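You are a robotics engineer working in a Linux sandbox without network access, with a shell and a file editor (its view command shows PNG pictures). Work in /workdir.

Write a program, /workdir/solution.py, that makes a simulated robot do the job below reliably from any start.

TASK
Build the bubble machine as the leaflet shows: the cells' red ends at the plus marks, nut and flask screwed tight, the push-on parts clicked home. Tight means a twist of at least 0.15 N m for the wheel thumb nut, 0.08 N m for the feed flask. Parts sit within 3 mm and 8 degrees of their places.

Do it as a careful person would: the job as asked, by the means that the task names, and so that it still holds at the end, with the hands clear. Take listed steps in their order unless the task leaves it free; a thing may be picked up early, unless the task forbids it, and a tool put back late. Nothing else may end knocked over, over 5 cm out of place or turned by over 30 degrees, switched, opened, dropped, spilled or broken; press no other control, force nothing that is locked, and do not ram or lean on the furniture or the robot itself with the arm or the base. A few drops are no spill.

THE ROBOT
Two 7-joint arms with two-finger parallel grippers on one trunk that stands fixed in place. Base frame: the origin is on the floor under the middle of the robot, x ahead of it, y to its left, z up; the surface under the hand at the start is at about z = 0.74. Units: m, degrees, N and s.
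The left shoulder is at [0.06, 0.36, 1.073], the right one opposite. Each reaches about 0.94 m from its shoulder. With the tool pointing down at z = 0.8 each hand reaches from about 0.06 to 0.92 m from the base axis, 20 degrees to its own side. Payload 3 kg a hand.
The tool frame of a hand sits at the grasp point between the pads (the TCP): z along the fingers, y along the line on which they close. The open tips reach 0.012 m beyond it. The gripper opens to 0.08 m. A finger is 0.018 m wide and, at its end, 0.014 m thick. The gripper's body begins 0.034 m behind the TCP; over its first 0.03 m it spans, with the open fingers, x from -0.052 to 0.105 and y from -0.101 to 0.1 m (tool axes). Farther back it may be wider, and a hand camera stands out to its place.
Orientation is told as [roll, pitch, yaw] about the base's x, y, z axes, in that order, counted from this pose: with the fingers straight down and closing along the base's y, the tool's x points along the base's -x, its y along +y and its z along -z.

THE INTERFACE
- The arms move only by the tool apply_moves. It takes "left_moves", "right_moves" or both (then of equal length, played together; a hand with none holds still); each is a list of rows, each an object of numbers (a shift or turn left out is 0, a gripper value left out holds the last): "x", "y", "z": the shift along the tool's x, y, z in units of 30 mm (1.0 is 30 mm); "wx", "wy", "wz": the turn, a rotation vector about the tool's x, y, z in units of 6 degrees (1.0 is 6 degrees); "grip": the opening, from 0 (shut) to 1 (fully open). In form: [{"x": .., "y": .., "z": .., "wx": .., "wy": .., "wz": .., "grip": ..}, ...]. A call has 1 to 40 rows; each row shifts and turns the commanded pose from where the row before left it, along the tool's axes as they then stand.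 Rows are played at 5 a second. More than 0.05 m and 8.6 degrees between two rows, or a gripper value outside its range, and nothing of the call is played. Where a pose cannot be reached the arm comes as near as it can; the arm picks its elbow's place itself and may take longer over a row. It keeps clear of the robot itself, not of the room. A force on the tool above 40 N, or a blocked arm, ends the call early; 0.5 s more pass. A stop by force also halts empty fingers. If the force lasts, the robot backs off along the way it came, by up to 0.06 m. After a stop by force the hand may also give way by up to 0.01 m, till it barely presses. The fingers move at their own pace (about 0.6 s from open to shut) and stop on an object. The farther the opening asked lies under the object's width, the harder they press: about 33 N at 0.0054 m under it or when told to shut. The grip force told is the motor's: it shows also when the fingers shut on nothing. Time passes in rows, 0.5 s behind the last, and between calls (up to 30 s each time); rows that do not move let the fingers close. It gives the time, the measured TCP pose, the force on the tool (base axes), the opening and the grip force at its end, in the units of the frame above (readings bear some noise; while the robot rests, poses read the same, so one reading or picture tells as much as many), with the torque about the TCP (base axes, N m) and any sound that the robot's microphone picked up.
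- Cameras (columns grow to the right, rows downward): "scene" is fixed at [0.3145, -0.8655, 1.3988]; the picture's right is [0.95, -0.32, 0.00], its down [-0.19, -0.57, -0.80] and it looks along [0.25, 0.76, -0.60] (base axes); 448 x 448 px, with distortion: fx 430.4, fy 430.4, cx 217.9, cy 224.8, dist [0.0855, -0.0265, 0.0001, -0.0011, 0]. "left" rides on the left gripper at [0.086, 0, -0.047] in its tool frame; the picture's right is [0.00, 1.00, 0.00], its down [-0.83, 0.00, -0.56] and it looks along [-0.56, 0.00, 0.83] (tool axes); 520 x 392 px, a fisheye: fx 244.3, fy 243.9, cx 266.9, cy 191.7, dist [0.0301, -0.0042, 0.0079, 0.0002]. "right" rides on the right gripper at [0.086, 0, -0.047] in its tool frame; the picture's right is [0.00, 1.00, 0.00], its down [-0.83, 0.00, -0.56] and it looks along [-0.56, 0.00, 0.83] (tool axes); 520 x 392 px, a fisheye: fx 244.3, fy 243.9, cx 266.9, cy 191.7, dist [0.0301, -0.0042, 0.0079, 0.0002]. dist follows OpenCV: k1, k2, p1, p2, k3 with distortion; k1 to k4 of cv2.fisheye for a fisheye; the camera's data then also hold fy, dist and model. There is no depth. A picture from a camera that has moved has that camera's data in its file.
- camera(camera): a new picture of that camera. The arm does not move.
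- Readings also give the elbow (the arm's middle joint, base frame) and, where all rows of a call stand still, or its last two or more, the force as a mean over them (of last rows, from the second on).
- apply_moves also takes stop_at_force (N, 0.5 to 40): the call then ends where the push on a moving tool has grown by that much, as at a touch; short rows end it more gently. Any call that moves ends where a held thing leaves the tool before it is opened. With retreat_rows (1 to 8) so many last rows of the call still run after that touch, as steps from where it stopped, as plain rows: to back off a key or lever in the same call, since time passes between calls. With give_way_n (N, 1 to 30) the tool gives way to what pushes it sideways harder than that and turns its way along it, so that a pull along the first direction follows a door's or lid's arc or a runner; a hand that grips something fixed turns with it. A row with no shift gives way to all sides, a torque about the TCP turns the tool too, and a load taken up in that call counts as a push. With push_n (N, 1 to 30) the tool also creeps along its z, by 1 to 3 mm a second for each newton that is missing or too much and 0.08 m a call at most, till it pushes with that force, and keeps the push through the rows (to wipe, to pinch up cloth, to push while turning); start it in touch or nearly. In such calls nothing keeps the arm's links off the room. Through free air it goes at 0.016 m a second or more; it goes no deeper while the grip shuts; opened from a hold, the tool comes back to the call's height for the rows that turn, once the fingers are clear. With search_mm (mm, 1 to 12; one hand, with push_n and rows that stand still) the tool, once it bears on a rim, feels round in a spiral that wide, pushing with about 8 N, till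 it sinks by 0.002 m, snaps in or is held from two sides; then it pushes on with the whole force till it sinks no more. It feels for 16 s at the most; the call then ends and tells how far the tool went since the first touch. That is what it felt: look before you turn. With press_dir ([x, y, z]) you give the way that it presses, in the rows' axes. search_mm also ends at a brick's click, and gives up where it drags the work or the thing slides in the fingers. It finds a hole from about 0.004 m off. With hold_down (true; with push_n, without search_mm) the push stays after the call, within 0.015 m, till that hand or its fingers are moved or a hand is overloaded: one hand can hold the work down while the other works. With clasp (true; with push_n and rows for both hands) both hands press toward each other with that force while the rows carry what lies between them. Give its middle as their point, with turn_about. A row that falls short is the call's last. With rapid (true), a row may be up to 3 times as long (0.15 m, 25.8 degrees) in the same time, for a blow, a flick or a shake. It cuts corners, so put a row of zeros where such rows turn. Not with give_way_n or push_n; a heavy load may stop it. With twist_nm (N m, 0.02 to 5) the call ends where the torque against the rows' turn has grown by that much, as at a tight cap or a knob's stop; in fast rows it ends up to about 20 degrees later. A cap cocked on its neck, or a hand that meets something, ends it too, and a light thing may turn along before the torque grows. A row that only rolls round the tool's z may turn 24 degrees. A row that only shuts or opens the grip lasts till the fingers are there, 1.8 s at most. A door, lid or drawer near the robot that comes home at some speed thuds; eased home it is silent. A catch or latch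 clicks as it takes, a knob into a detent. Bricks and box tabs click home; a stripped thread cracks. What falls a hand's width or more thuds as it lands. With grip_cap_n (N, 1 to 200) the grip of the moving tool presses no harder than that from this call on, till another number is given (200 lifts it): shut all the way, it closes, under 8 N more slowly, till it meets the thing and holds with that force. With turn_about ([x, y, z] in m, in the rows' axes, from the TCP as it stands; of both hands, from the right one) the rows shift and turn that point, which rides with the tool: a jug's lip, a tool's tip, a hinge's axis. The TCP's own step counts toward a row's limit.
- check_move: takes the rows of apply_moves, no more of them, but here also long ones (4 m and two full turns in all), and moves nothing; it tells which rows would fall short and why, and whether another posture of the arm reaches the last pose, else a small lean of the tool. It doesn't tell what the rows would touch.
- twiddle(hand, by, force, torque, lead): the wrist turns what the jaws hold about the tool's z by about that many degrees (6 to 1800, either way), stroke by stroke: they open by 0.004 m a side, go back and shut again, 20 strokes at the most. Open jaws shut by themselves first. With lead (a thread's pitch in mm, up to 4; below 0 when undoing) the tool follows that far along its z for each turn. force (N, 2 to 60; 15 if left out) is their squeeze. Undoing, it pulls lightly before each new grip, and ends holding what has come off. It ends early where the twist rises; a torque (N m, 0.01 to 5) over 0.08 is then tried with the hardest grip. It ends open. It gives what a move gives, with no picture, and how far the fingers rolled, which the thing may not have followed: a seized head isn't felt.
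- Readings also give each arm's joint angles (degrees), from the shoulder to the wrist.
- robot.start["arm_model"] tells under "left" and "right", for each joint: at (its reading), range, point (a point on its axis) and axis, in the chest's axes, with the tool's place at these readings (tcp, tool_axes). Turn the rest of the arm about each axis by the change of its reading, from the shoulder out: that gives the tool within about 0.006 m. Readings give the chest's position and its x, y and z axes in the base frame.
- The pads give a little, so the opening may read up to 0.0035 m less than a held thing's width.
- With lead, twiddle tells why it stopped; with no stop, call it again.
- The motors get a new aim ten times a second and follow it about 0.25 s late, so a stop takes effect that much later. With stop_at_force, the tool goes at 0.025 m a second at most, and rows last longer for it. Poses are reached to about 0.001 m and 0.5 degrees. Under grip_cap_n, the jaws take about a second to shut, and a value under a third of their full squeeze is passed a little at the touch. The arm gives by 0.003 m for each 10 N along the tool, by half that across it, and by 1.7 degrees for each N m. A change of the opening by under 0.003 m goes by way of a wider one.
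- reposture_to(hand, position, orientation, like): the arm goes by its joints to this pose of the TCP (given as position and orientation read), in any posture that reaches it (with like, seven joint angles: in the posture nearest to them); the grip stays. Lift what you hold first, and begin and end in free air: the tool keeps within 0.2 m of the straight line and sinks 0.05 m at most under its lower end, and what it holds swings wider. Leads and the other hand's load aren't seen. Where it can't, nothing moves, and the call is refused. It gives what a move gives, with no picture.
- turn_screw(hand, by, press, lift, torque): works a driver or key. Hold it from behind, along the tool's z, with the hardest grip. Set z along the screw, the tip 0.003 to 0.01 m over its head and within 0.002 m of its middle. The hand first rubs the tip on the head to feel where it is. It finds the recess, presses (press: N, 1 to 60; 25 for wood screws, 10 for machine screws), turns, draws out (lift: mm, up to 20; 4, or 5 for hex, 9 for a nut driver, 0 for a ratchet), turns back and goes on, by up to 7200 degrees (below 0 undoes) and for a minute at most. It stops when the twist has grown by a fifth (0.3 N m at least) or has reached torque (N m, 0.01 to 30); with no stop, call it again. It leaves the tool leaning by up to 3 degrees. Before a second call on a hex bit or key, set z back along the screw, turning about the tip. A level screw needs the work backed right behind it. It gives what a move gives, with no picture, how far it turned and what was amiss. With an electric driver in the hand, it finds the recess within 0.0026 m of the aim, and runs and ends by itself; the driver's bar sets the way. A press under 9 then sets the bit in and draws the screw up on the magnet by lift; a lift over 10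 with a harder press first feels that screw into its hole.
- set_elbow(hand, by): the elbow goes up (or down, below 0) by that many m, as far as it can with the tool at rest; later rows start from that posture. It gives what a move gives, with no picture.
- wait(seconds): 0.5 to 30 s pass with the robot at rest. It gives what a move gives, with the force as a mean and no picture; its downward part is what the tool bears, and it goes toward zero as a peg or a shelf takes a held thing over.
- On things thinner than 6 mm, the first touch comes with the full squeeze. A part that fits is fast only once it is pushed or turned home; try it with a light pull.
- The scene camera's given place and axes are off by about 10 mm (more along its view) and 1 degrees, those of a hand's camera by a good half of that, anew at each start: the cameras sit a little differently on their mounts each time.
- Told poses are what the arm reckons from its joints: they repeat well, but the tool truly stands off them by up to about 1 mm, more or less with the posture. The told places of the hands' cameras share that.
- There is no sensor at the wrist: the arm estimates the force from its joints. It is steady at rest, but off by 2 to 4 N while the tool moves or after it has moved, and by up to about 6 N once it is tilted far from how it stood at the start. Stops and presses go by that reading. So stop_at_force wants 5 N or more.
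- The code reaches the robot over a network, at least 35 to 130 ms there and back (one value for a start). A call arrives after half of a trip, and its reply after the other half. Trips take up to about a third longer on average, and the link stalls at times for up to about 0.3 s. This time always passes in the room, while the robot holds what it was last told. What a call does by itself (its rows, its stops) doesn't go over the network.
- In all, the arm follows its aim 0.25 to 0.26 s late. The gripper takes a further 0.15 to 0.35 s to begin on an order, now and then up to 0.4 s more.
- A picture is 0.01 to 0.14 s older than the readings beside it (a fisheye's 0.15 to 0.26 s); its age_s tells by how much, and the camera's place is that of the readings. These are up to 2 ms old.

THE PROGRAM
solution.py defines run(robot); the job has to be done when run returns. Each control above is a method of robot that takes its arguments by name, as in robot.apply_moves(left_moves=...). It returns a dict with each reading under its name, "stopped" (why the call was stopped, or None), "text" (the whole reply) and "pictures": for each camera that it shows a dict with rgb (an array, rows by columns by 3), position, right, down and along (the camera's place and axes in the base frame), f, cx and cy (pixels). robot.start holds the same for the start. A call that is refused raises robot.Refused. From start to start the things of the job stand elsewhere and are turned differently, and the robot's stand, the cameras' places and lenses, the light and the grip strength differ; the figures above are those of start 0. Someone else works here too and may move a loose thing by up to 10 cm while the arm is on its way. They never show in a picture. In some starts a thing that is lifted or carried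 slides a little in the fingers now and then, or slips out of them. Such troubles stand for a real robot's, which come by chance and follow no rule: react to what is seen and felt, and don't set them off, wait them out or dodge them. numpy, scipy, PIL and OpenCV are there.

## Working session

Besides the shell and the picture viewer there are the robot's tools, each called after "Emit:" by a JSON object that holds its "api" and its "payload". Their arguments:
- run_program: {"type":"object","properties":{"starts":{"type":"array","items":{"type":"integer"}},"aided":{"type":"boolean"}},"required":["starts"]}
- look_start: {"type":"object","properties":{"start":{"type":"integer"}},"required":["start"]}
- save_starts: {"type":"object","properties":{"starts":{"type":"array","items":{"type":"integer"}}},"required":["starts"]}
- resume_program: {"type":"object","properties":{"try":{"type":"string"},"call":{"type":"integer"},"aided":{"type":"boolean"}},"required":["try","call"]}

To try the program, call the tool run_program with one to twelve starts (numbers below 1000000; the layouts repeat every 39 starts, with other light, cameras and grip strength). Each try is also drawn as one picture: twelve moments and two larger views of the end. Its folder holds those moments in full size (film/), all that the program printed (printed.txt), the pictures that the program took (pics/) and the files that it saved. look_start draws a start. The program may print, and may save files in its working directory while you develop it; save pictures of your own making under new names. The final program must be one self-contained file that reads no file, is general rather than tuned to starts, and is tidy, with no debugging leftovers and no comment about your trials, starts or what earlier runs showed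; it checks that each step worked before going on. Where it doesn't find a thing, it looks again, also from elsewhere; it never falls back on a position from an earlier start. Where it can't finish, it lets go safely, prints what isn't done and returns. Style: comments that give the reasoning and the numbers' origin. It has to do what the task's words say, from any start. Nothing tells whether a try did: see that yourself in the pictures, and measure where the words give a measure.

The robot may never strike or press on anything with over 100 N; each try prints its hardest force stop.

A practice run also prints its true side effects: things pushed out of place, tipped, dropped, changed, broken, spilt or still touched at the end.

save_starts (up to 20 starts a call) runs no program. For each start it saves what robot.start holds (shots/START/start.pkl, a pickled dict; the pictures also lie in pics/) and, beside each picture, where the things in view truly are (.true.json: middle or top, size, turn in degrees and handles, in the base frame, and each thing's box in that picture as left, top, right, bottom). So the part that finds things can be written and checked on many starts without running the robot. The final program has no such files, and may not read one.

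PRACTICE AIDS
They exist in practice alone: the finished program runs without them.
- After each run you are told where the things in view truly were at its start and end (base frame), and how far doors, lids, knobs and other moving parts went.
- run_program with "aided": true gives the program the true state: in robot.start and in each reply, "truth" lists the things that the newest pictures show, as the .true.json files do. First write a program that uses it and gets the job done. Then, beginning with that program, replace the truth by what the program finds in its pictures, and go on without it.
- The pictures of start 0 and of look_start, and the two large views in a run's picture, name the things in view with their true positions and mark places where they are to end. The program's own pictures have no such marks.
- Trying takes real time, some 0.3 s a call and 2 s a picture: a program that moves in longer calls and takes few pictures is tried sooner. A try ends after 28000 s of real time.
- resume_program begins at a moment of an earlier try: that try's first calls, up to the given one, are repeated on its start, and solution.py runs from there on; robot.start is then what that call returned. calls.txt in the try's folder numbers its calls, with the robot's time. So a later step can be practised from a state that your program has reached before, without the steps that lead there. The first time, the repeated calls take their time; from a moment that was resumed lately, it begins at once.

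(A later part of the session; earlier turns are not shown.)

```bash
cd /workdir && ls -la . src dev runs v | head -150 && wc -l src/*.py dev/*.py
```

```text
.:
total 40
drwxr-xr-x  9 agent agent 4096 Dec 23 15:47 .
drwxr-xr-x 22 root  root  4096 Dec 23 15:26 ..
drwxr-xr-x  2 agent agent 4096 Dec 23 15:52 dev
drwxr-xr-x  2 agent agent 4096 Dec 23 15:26 pics
drwxr-xr-x 10 agent agent 4096 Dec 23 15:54 runs
drwxr-xr-x 41 agent agent 4096 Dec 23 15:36 shots
-rw-r--r--  1 agent agent 3461 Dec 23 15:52 solution.py
drwxr-xr-x  2 agent agent 4096 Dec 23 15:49 src
drwxr-xr-x  3 agent agent 4096 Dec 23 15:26 start0
drwxr-xr-x  2 agent agent 4096 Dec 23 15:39 v

dev:
total 60
drwxr-xr-x 2 agent agent 4096 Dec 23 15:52 .
drwxr-xr-x 9 agent agent 4096 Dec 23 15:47 ..
-rw-r--r-- 1 agent agent  278 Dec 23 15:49 L004r.pkl
-rw-r--r-- 1 agent agent  278 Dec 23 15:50 L004r2.pkl
-rw-r--r-- 1 agent agent 1151 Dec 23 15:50 based.pkl
-rw-r--r-- 1 agent agent 2302 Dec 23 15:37 cam.py
-rw-r--r-- 1 agent agent  213 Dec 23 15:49 lib.py
-rw-r--r-- 1 agent agent  919 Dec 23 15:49 m1.py
-rw-r--r-- 1 agent agent 1971 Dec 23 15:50 m2.py
-rw-r--r-- 1 agent agent 4293 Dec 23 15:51 m3.py
-rw-r--r-- 1 agent agent 3964 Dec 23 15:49 meas.py
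-rw-r--r-- 1 agent agent  856 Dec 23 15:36 mont.py
-rw-r--r-- 1 agent agent  590 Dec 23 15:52 rec.py
-rw-r--r-- 1 agent agent 1655 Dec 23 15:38 xlib.py

runs:
total 40
drwxr-xr-x 10 agent agent 4096 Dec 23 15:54 .
drwxr-xr-x  9 agent agent 4096 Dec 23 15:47 ..
drwxr-xr-x  4 agent agent 4096 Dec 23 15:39 003_start0
drwxr-xr-x  4 agent agent 4096 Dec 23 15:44 004_start0
drwxr-xr-x  4 agent agent 4096 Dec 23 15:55 005_start16
drwxr-xr-x  4 agent agent 4096 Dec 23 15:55 005_start23
drwxr-xr-x  4 agent agent 4096 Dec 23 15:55 005_start3
drwxr-xr-x  4 agent agent 4096 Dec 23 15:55 005_start33
drwxr-xr-x  4 agent agent 4096 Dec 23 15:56 005_start8
drwxr-xr-x  4 agent agent 4096 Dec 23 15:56 005_start9

src:
total 36
drwxr-xr-x 2 agent agent 4096 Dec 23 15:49 .
drwxr-xr-x 9 agent agent 4096 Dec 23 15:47 ..
-rw-r--r-- 1 agent agent  105 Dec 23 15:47 00_head.py
-rw-r--r-- 1 agent agent 2112 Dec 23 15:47 10_geometry.py
-rw-r--r-- 1 agent agent 7386 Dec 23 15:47 20_shapes.py
-rw-r--r-- 1 agent agent  646 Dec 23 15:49 30_paints.py
-rw-r--r-- 1 agent agent 7405 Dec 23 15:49 40_view.py

v:
total 10956
drwxr-xr-x 2 agent agent    4096 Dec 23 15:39 .
drwxr-xr-x 9 agent agent    4096 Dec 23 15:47 ..
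-rw-r--r-- 1 agent agent 3889775 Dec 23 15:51 a.png
-rw-r--r-- 1 agent agent 3290005 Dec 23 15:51 b.png
-rw-r--r-- 1 agent agent 4023604 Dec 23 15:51 c.png
    6 src/00_head.py
   77 src/10_geometry.py
  136 src/20_shapes.py
   19 src/30_paints.py
  138 src/40_view.py
   46 dev/cam.py
    6 dev/lib.py
   16 dev/m1.py
   25 dev/m2.py
   70 dev/m3.py
   65 dev/meas.py
   18 dev/mont.py
   13 dev/rec.py
   32 dev/xlib.py
  667 total
```

```bash
cd /workdir && cat src/00_head.py src/10_geometry.py src/20_shapes.py src/30_paints.py
```

```text
import itertools
import math

import cv2
import numpy as np
from scipy.spatial.transform import Rotation
# ---------------------------------------------------------------- geometry

MM = 0.001
UP = np.array([0.0, 0.0, 1.0])
HAND_DOWN = np.diag([-1.0, 1.0, -1.0])      # the tool's axes at roll = pitch = yaw = 0


def frame(at=(0, 0, 0), axes=None):
    """A pose as a 4 x 4 matrix."""
    pose = np.eye(4)
    pose[:3, 3] = at
    if axes is not None:
        pose[:3, :3] = axes
    return pose


def turn(axis, degrees):
    """The rotation by so many degrees about "x", "y" or "z"."""
    i = "xyz".index(axis)
    j, k = (i + 1) % 3, (i + 2) % 3
    c, s = math.cos(math.radians(degrees)), math.sin(math.radians(degrees))
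    matrix = np.eye(3)
    matrix[j, j], matrix[j, k], matrix[k, j], matrix[k, k] = c, -s, s, c
    return matrix


def upright(x, y, z, yaw=0.0):
    return frame((x, y, z), turn("z", yaw))


def inverse(pose):
    return frame(-pose[:3, :3].T @ pose[:3, 3], pose[:3, :3].T)


def carry(pose, points):
    """Points given in the frame of a pose, told in the frame outside it."""
    return np.asarray(points) @ pose[:3, :3].T + pose[:3, 3]


def shifted(pose, by):
    return frame(pose[:3, 3] + by, pose[:3, :3])


def raised(pose, height):
    return shifted(pose, height * UP)


def nudge(step):
    """The pose for six numbers: a shift and a rotation vector."""
    return frame(step[:3], Rotation.from_rotvec(step[3:6]).as_matrix())


def twist_of(pose):
    return np.r_[pose[:3, 3], Rotation.from_matrix(pose[:3, :3]).as_rotvec()]


def gap(a, b):
    """How far two poses are apart: metres and degrees."""
    cosine = (np.trace(a[:3, :3].T @ b[:3, :3]) - 1) / 2
    return float(np.linalg.norm(a[:3, 3] - b[:3, 3])), math.degrees(math.acos(min(1.0, max(-1.0, cosine))))


def yaw_of(pose):
    return math.degrees(math.atan2(pose[1, 0], pose[0, 0]))


def lean_of(pose):
    return math.degrees(math.acos(min(1.0, max(-1.0, pose[2, 2]))))


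def wrap(degrees, period=360.0):
    return (degrees + period / 2) % period - period / 2


def unit(vectors):
    vectors = np.asarray(vectors, float)
    return vectors / np.maximum(np.linalg.norm(vectors, axis=-1, keepdims=True), 1e-12)
# ---------------------------------------------------------------- shapes

def block(paint, x, y, z, yaw=0.0, roll=0.0):
    """A box, given by its (low, high) spans in mm; it rolls about its own middle and yaws about the origin."""
    spans = np.array([x, y, z], float) * MM
    return dict(paint=paint, half=(spans[:, 1] - spans[:, 0]) / 2,
                middle=turn("z", yaw) @ spans.mean(axis=1), axes=turn("z", yaw) @ turn("x", roll))


def lathe(paint, outline, x=0.0, y=0.0):
    """A turned piece: a closed outline of (radius, height) in mm about an upright axis through x, y."""
    return dict(paint=paint, outline=np.array(outline, float) * MM, axis=np.array([x, y, 0.0]) * MM)


def rod(paint, radius, low, high, x=0.0, y=0.0):
    return lathe(paint, [(0, low), (radius, low), (radius, high), (0, high)], x, y)


def tube(paint, bore, radius, low, high, x=0.0, y=0.0):
    return lathe(paint, [(bore, low), (radius, low), (radius, high), (bore, high)], x, y)


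def square_tube(paint, inner, outer, low, high, x=0.0, y=0.0):
    """Four walls; inner and outer are the half widths along x and y."""
    z = (low, high)
    return ([block(paint, sorted((x + s * inner[0], x + s * outer[0])), (y - outer[1], y + outer[1]), z)
             for s in (-1, 1)]
            + [block(paint, (x - inner[0], x + inner[0]), sorted((y + s * inner[1], y + s * outer[1])), z)
               for s in (-1, 1)])


class Shape:
    """A rigid thing made of boxes and turned pieces: it can be hit by rays and lists its edges."""

    EDGE_STEP = 1.5 * MM        # about 3 px in a close look, so that neighbouring samples are independent

    def __init__(self, *pieces):
        self.boxes = [p for p in pieces if "half" in p]
        self.lathes = [p for p in pieces if "outline" in p]
        # A band is one side of an outline, swept about its axis: x, y, r0, z0, r1, z1.
        bands, self.band_paints = [], []
        for piece in self.lathes:
            for a, b in zip(piece["outline"], np.roll(piece["outline"], -1, axis=0)):
                if a[0] > 0 or b[0] > 0:
                    bands.append([*piece["axis"][:2], *a, *b])
                    self.band_paints.append(piece["paint"])
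        self.bands = np.array(bands).reshape(-1, 6)
        self.paints = [p["paint"] for p in self.boxes] + self.band_paints
        self.crease_points, self.crease_ways = self._creases()
        self.low, self.high = self.crease_points.min(axis=0), self.crease_points.max(axis=0)
        self.middle = (self.low + self.high) / 2
        self.radius = float(np.linalg.norm(self.crease_points - self.middle, axis=1).max()) + MM

    def _spread(self, length):
        count = max(2, int(length / self.EDGE_STEP + 0.37))
        return (np.arange(count) + 0.5) / count

    def _creases(self):
        points, ways = [], []
        for box in self.boxes:
            for i in range(3):
                along = 2 * self._spread(2 * box["half"][i]) - 1
                for signs in itertools.product((-1, 1), repeat=2):
                    local = np.tile(np.insert(np.array(signs, float), i, 0), (len(along), 1))
                    local[:, i] = along
                    points.append(box["middle"] + (local * box["half"]) @ box["axes"].T)
                    ways.append(np.tile(box["axes"][:, i], (len(along), 1)))
        for piece in self.lathes:
            for radius, z in piece["outline"]:
                if radius > 0:
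                    a = 2 * np.pi * self._spread(2 * np.pi * radius)
                    points.append(piece["axis"] + np.c_[radius * np.cos(a), radius * np.sin(a), np.full(len(a), z)])
                    ways.append(np.c_[-np.sin(a), np.cos(a), np.zeros(len(a))])
        return np.concatenate(points), np.concatenate(ways)

    def edges(self, eye):
        """Points and directions of all creases, and of the round sides' outlines as seen from the eye."""
        points, ways = [self.crease_points], [self.crease_ways]
        for x, y, r0, z0, r1, z1 in self.bands:
            if abs(z1 - z0) < MM:
                continue
            away = math.hypot(eye[0] - x, eye[1] - y)
            radius_at_eye = r0 + (r1 - r0) * (eye[2] - z0) / (z1 - z0)
            if away <= abs(radius_at_eye):
                continue
            share = self._spread(abs(z1 - z0))[:, None]
            for side in (-1, 1):
                a = math.atan2(eye[1] - y, eye[0] - x) + side * math.acos(radius_at_eye / away)
                start = np.array([x + r0 * math.cos(a), y + r0 * math.sin(a), z0])
                end = np.array([x + r1 * math.cos(a), y + r1 * math.sin(a), z1])
                points.append(start + share * (end - start))
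                ways.append(np.tile(unit(end - start), (len(share), 1)))
        return np.concatenate(points), np.concatenate(ways)

    def cast(self, eye, rays):
        """For unit rays from the eye: the distance to the first hit, the piece hit and its normal."""
        depth, piece, normal = np.full(len(rays), np.inf), np.full(len(rays), -1), np.zeros((len(rays), 3))

        def aimed_at(middle, radius):
            to = middle - eye
            return np.flatnonzero(rays @ to >= math.sqrt(to @ to - radius ** 2) if to @ to > radius ** 2
                                  else np.ones(len(rays), bool))

        def keep(which, t, index, normals):
            nearer = (t > 0) & (t < depth[which])
            depth[which[nearer]], piece[which[nearer]], normal[which[nearer]] = t[nearer], index, normals[nearer]

        with np.errstate(divide="ignore", invalid="ignore"):
            for index, box in enumerate(self.boxes):
                which = aimed_at(box["middle"], np.linalg.norm(box["half"]))
                if len(which):
                    start, way = (eye - box["middle"]) @ box["axes"], rays[which] @ box["axes"]
                    a, b = (-box["half"] - start) / way, (box["half"] - start) / way
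                    enter, leave = np.minimum(a, b), np.maximum(a, b).min(axis=1)
                    keep(which, np.where(enter.max(axis=1) < leave, enter.max(axis=1), -1), index,
                         box["axes"].T[enter.argmax(axis=1)])
            for index, (x, y, r0, z0, r1, z1) in enumerate(self.bands, len(self.boxes)):
                which = aimed_at(np.array([x, y, (z0 + z1) / 2]), math.hypot(max(r0, r1), (z1 - z0) / 2))
                if not len(which):
                    continue
                start, way = eye - (x, y, z0), rays[which]
                if z0 == z1:
                    t = -start[2] / way[:, 2]
                    r = np.hypot(start[0] + t * way[:, 0], start[1] + t * way[:, 1])
                    keep(which, np.where((r - r0) * (r - r1) <= 0, t, -1), index, np.tile(UP, (len(which), 1)))
                    continue
                slope = (r1 - r0) / (z1 - z0)
                r = r0 + slope * start[2]
                a = way[:, 0] ** 2 + way[:, 1] ** 2 - (slope * way[:, 2]) ** 2
                b = way[:, :2] @ start[:2] - r * slope * way[:, 2]
                root = np.sqrt(b * b - a * (start[:2] @ start[:2] - r * r))
                for t in ((-b - root) / a, (-b + root) / a):
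                    hit = start + t[:, None] * way
                    keep(which, np.where(hit[:, 2] * (hit[:, 2] - (z1 - z0)) <= 0, t, -1), index,
                         unit(np.c_[unit(hit[:, :2]), np.full(len(t), -slope)]))
        return depth, piece, normal
# Colours as the logarithm of red, green and blue over those of the table top, read off the parts' upper faces.
PAINTS = {
    "table": (0.0, 0.0, 0.0),
    "purple": (-0.01, -0.48, 0.37),
    "green": (-0.43, 0.09, -0.34),
    "red": (0.5, -1.0, -1.0),
    "yellow": (0.6, 0.33, -1.0),
    "blue": (-1.0, -0.45, 0.2),
    "olive": (-0.3, 0.05, -0.6),
    "steel": (-0.06, -0.13, -0.05),
    "white": (0.72, 0.6, 0.68),
    "black": (-0.9, -0.97, -0.85),
    "pink": (0.72, -0.05, 0.3),
    "teal": (-1.0, -0.05, 0.0),
    "orange": (0.7, -0.1, -0.7),
    "wood": (0.4, 0.0, -0.4),
    "grey": (-0.3, -0.37, -0.2),
    "sky": (0.3, 0.4, 0.68),
}
```

```bash
cd /workdir && cat src/40_view.py; cat solution.py
```

```text
# ---------------------------------------------------------------- pictures

TABLE_Z = 0.74


class Lens:
    """The fisheye of a hand camera (OpenCV's model) and the way it sits on the tool."""

    def __init__(self, picture):
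        self.focal = np.array([picture["f"], picture["fy"]], float)
        self.centre = np.array([picture["cx"], picture["cy"]], float)
        self.angles = np.linspace(0, 1.6, 3201)
        self.radii = self.angles * np.polyval([*np.array(picture["dist"])[3::-1], 1.0], self.angles ** 2)
        self.error = np.eye(4)          # the true camera in the told camera's frame

    def project(self, local):
        off_axis = np.hypot(local[..., 0], local[..., 1]) + 1e-12
        radius = np.interp(np.arctan2(off_axis, local[..., 2]), self.angles, self.radii)
        return self.centre + self.focal * local[..., :2] * (radius / off_axis)[..., None]

    def rays(self, pixels):
        flat = (pixels - self.centre) / self.focal
        radius = np.linalg.norm(flat, axis=-1, keepdims=True) + 1e-12
        angle = np.interp(radius, self.radii, self.angles)
        return np.concatenate([flat / radius * np.sin(angle), np.cos(angle)], axis=-1)


class View:
    """One picture of a hand camera, with the place it was taken from."""

    def __init__(self, picture, lens):
        self.lens = lens
        self.rgb = np.asarray(picture["rgb"], np.float32)
        u, _, vt = np.linalg.svd(np.array([picture["right"], picture["down"], picture["along"]], float).T)
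        self.told = frame(picture["position"], u @ vt)

    @property
    def pose(self):
        return self.told @ self.lens.error

    def project(self, points):
        return self.lens.project(carry(inverse(self.pose), points))

    def rays(self, pixels):
        return self.lens.rays(pixels) @ self.pose[:3, :3].T

    def shows(self, pixels, margin=4):
        """Whether pixels lie in the picture and inside the lens's circle (1.12 rad off the axis)."""
        size = np.array(self.rgb.shape[1::-1])
        return (((pixels > margin) & (pixels < size - 1 - margin)).all(axis=-1)
                & (np.linalg.norm((pixels - self.lens.centre) / self.lens.focal, axis=-1) < 1.12))

    def sample(self, pixels, image=None):
        grid = np.asarray(pixels, np.float32).reshape(len(pixels), -1, 2)
        values = cv2.remap(self.rgb if image is None else image, grid, None, cv2.INTER_CUBIC,
                           borderMode=cv2.BORDER_REPLICATE)
        return values.reshape(np.shape(pixels)[:-1] + (-1,))


def cast_scene(bodies, eye, rays):
    """What rays meet among (shape, pose) bodies on the table: distance, body, colour and the face's normal."""
    with np.errstate(divide="ignore"):
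        depth = np.where(rays[:, 2] < 0, (TABLE_Z - 3 * MM - eye[2]) / rays[:, 2], np.inf)
    owner, colour, normal = np.full(len(rays), -1), np.zeros((len(rays), 3)), np.tile(UP, (len(rays), 1))
    for index, (shape, pose) in enumerate(bodies):
        to = carry(pose, shape.middle) - eye
        reach = to @ to - shape.radius ** 2
        which = np.flatnonzero(rays @ to >= math.sqrt(reach)) if reach > 0 else np.arange(len(rays))
        if len(which):
            t, piece, n = shape.cast(carry(inverse(pose), eye), rays[which] @ pose[:3, :3])
            nearer = t < depth[which]
            which = which[nearer]
            depth[which], owner[which], normal[which] = t[nearer], index, n[nearer] @ pose[:3, :3].T
            colour[which] = np.array([PAINTS[p] for p in shape.paints])[piece[nearer]]
    return depth, owner, colour, normal


def hue_first(log_colour):
    """Log colours with the brightness cut to a quarter, since shade changes it far more than the hue."""
    return log_colour - 0.75 * log_colour.mean(axis=-1, keepdims=True)


class Edges:
    """The visible edges of one body in one view, and where the picture shows them."""

    def __init__(self, view, shape, pose, others=()):
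        eye = view.pose[:3, 3]
        points, ways = shape.edges(carry(inverse(pose), eye))
        world = carry(pose, points)
        pixels = view.project(world)
        along = view.project(world + MM * ways @ pose[:3, :3].T) - pixels
        bodies = [(shape, pose), *others]
        distance = np.linalg.norm(world - eye, axis=1)
        seen = np.flatnonzero(view.shows(pixels) & (np.linalg.norm(along, axis=1) > 0.15))
        seen = seen[cast_scene(bodies, eye, unit(world[seen] - eye))[0] > distance[seen] - 0.3 * MM]
        across = unit(along[seen]) @ np.array([[0.0, 1.0], [-1.0, 0.0]])
        sides = [cast_scene(bodies, eye, view.rays(pixels[seen] + s * across)) for s in (-0.8, 0.8)]
        (depth_a, _, colour_a, normal_a), (depth_b, _, colour_b, normal_b) = sides
        # Light comes mostly from above: upright faces are darker, and so is what lies deeper behind an edge.
        shade = 0.45 * (abs(normal_b[:, 2]) - abs(normal_a[:, 2]))
        self.plain = (colour_a == colour_b).all(axis=1)
        behind = np.clip((np.minimum(depth_a, 9) - np.minimum(depth_b, 9)) / (3 * MM), -1, 1)
        shade += np.where(self.plain & (abs(behind) == 1), 0.25 * behind, 0)
        expected = hue_first(colour_b - colour_a + shade[:, None])
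        keep = np.linalg.norm(expected, axis=1) > 0.06
        self.view, self.points, self.pixels = view, points[seen][keep], pixels[seen][keep]
        self.index = seen[keep]
        self.across, self.expected, self.plain = across[keep], expected[keep], self.plain[keep]
        self.found, self.trust = self.pixels, np.zeros(len(self.pixels))

    def search(self, pose, reach):
        """Looks across each edge, up to reach pixels from where the pose puts it, for the expected step."""
        if not len(self.points):
            return
        pixels = self.view.project(carry(pose, self.points))
        steps = np.arange(-reach - 2, reach + 2.01, 0.5)
        line = pixels[:, None] + steps[:, None] * self.across[:, None]
        along = self.across[:, None, ::-1] * (0.8, -0.8)
        profile = np.maximum(self.view.sample(np.stack([line - along, line, line + along], axis=2)).mean(axis=2), 0)
        slope = np.linalg.norm(profile[:, 2:] - profile[:, :-2], axis=2)[:, 2:-2]
        logs = hue_first(np.log(profile + 10))
        agree = np.einsum("nsc,nc->ns", logs[:, 6:] - logs[:, :-6], self.expected)
        agree = np.clip(1.6 * agree / (self.expected ** 2).sum(axis=1, keepdims=True), 0, 1)[:, 1:-1]
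        left, middle, right = slope[:, :-2], slope[:, 1:-1], slope[:, 2:]
        steps = steps[4:-4]
        merit = (agree ** 2 * np.sqrt(middle) * ((middle >= left) & (middle > right))
                 * np.exp(-0.5 * (steps / reach) ** 2))
        best = np.arange(len(merit)), merit.argmax(axis=1)
        bend = np.minimum(left[best] - 2 * middle[best] + right[best], -1e-6)
        offset = steps[best[1]] + np.clip(0.25 * (left[best] - right[best]) / bend, -0.25, 0.25)
        self.found = pixels + offset[:, None] * self.across
        self.trust = (agree[best] * np.clip(middle[best] / 12, 0, 1) * (merit[best] > 0)
                      * np.where(self.plain, 0.3 * (reach < 3), 1.0))

    def misses(self, pose, camera=None):
        """How many pixels each edge lies from the step found for it."""
        to_camera = inverse(self.view.pose if camera is None else camera) @ pose
        return ((self.view.lens.project(carry(to_camera, self.points)) - self.found) * self.across).sum(axis=1)
import numpy as np,time
from scipy.spatial.transform import Rotation as Rot
R0=np.diag([-1.,1,-1])
def rpy(r,p,y): return Rot.from_euler('xyz',[r,p,y],degrees=True).as_matrix()@R0
CAMP=np.array([0.086,0,-0.047])
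class X:
    def __init__(s,robot): s.r=robot;s.last=robot.start
    def pose(s,h): return np.array(s.last[h+'_position'],float),rpy(*s.last[h+'_orientation'])
    def rows(s,h,p,R,step=0.04,ang=8,grip=None,frm=None):
        p0,Ra=frm or s.pose(h);rv=Rot.from_matrix(Ra.T@R).as_rotvec()
        n=int(max(1,np.ceil(np.linalg.norm(np.array(p)-p0)/step),np.ceil(np.degrees(np.linalg.norm(rv))/ang)))
        rows=[]
        for i in range(n):
            Ri=Ra@Rot.from_rotvec(rv*i/n).as_matrix();d=Ri.T@(np.array(p)-p0)/n/0.03;w=np.degrees(rv)/n/6
            row=dict(zip(['x','y','z','wx','wy','wz'],map(float,[*d,*w])))
            if grip is not None: row['grip']=grip
            rows.append(row)
        return rows
    def go(s,h,p,R=None,step=0.04,ang=8,grip=None,**kw):
        if R is None: R=s.pose(h)[1]
        rows=s.rows(h,p,R,step,ang,grip)
        for i in range(0,len(rows),40):
            s.last=s.r.apply_moves(**{h+'_moves':rows[i:i+40]},**kw)
            if s.last['stopped']: break
        s.rep(h,p)
        return s.last
    def rep(s,h,p=None):
        l=s.last
        print(f"t={l['clock']:.1f}",h,l[h+'_position'],l[h+'_orientation'],'err',None if p is None else np.round((np.array(l[h+'_position'])-p)*1e3,1),'F',l[h+'_force'],'w',l[h+'_gripper_width'],l[h+'_grasp_force'],l['stopped'],list(l.get('pictures',{})))
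    def look(s,h,cp,R):
        s.go(h,np.array(cp)-R@CAMP,R)
        return s.r.camera(camera=h)
import pickle as _pk
class Recorder:
    """development only: logs every call and reply"""
    def __init__(s,robot):
        s._r=robot;s.Refused=robot.Refused;s.start=robot.start;s._f=open('log.pkl','wb');s._put('start',{},robot.start)
    def _put(s,name,kw,r):
        r=dict(r)
        if r.get('pictures'): r['pictures']={c:{k:v for k,v in p.items() if k!='rgb'} for c,p in r['pictures'].items()}
        _pk.dump((name,kw,r),s._f);s._f.flush()
    def __getattr__(s,name):
        def call(**kw):
            r=getattr(s._r,name)(**kw);s._put(name,kw,r);return r
        return call
AX=np.array([-0.5635,0,0.826])
def view(x,h,P,d,pitch,yaw,tag,roll=0,grip=None):
    R=Rot.from_euler('z',yaw,degrees=True).as_matrix()@rpy(roll,pitch,0)
    cp=np.array(P)-d*(R@AX);p=cp-R@CAMP
    x.go(h,p,R,grip=grip)
    x.last=x.r.wait(seconds=0.5)
    r=x.r.camera(camera=h)
def run(robot):
    robot=Recorder(robot)
    x=X(robot)
    B=[t for t in robot.start['truth'] if t['name']=='machine base'][0]['centre'];B=np.array([B[0],B[1],.76])
    x.go('left',[0.45,0.5,1.05],rpy(0,0,0))
    for h,s in (('right',1),('left',-1)):
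        for d,pitch,yaw,roll,g in ((0.3,0,0,0,1),(0.23,30,0,0,1),(0.24,10,80,0,1),(0.26,0,160,0,1),(0.24,10,40,20,.5),(0.24,10,-50,0,.2),(0.27,-10,0,-15,1),(0.4,25,0,0,1)):
            view(x,h,B,d,pitch,s*yaw,'base',s*roll,g)
        for dx,dy in ((0,-.25),(0.05,-.1)):
            x.go(h,[B[0]+dx,B[1]+s*dy,.9],rpy(0,0,0));x.last=x.r.wait(seconds=0.5);x.r.camera(camera=h)
        # small steps
        for k in ('x','x','x','x','y','y','y','y','z','z','z','z'):
            x.last=robot.apply_moves(**{h+'_moves':[{k:0.01}]});x.rep(h)
        for k in range(3):
            x.last=robot.apply_moves(**{h+'_moves':[{'x':0}]});x.rep(h)
        x.go(h,[0.45,-s*0.5,1.05],rpy(0,0,0))
```

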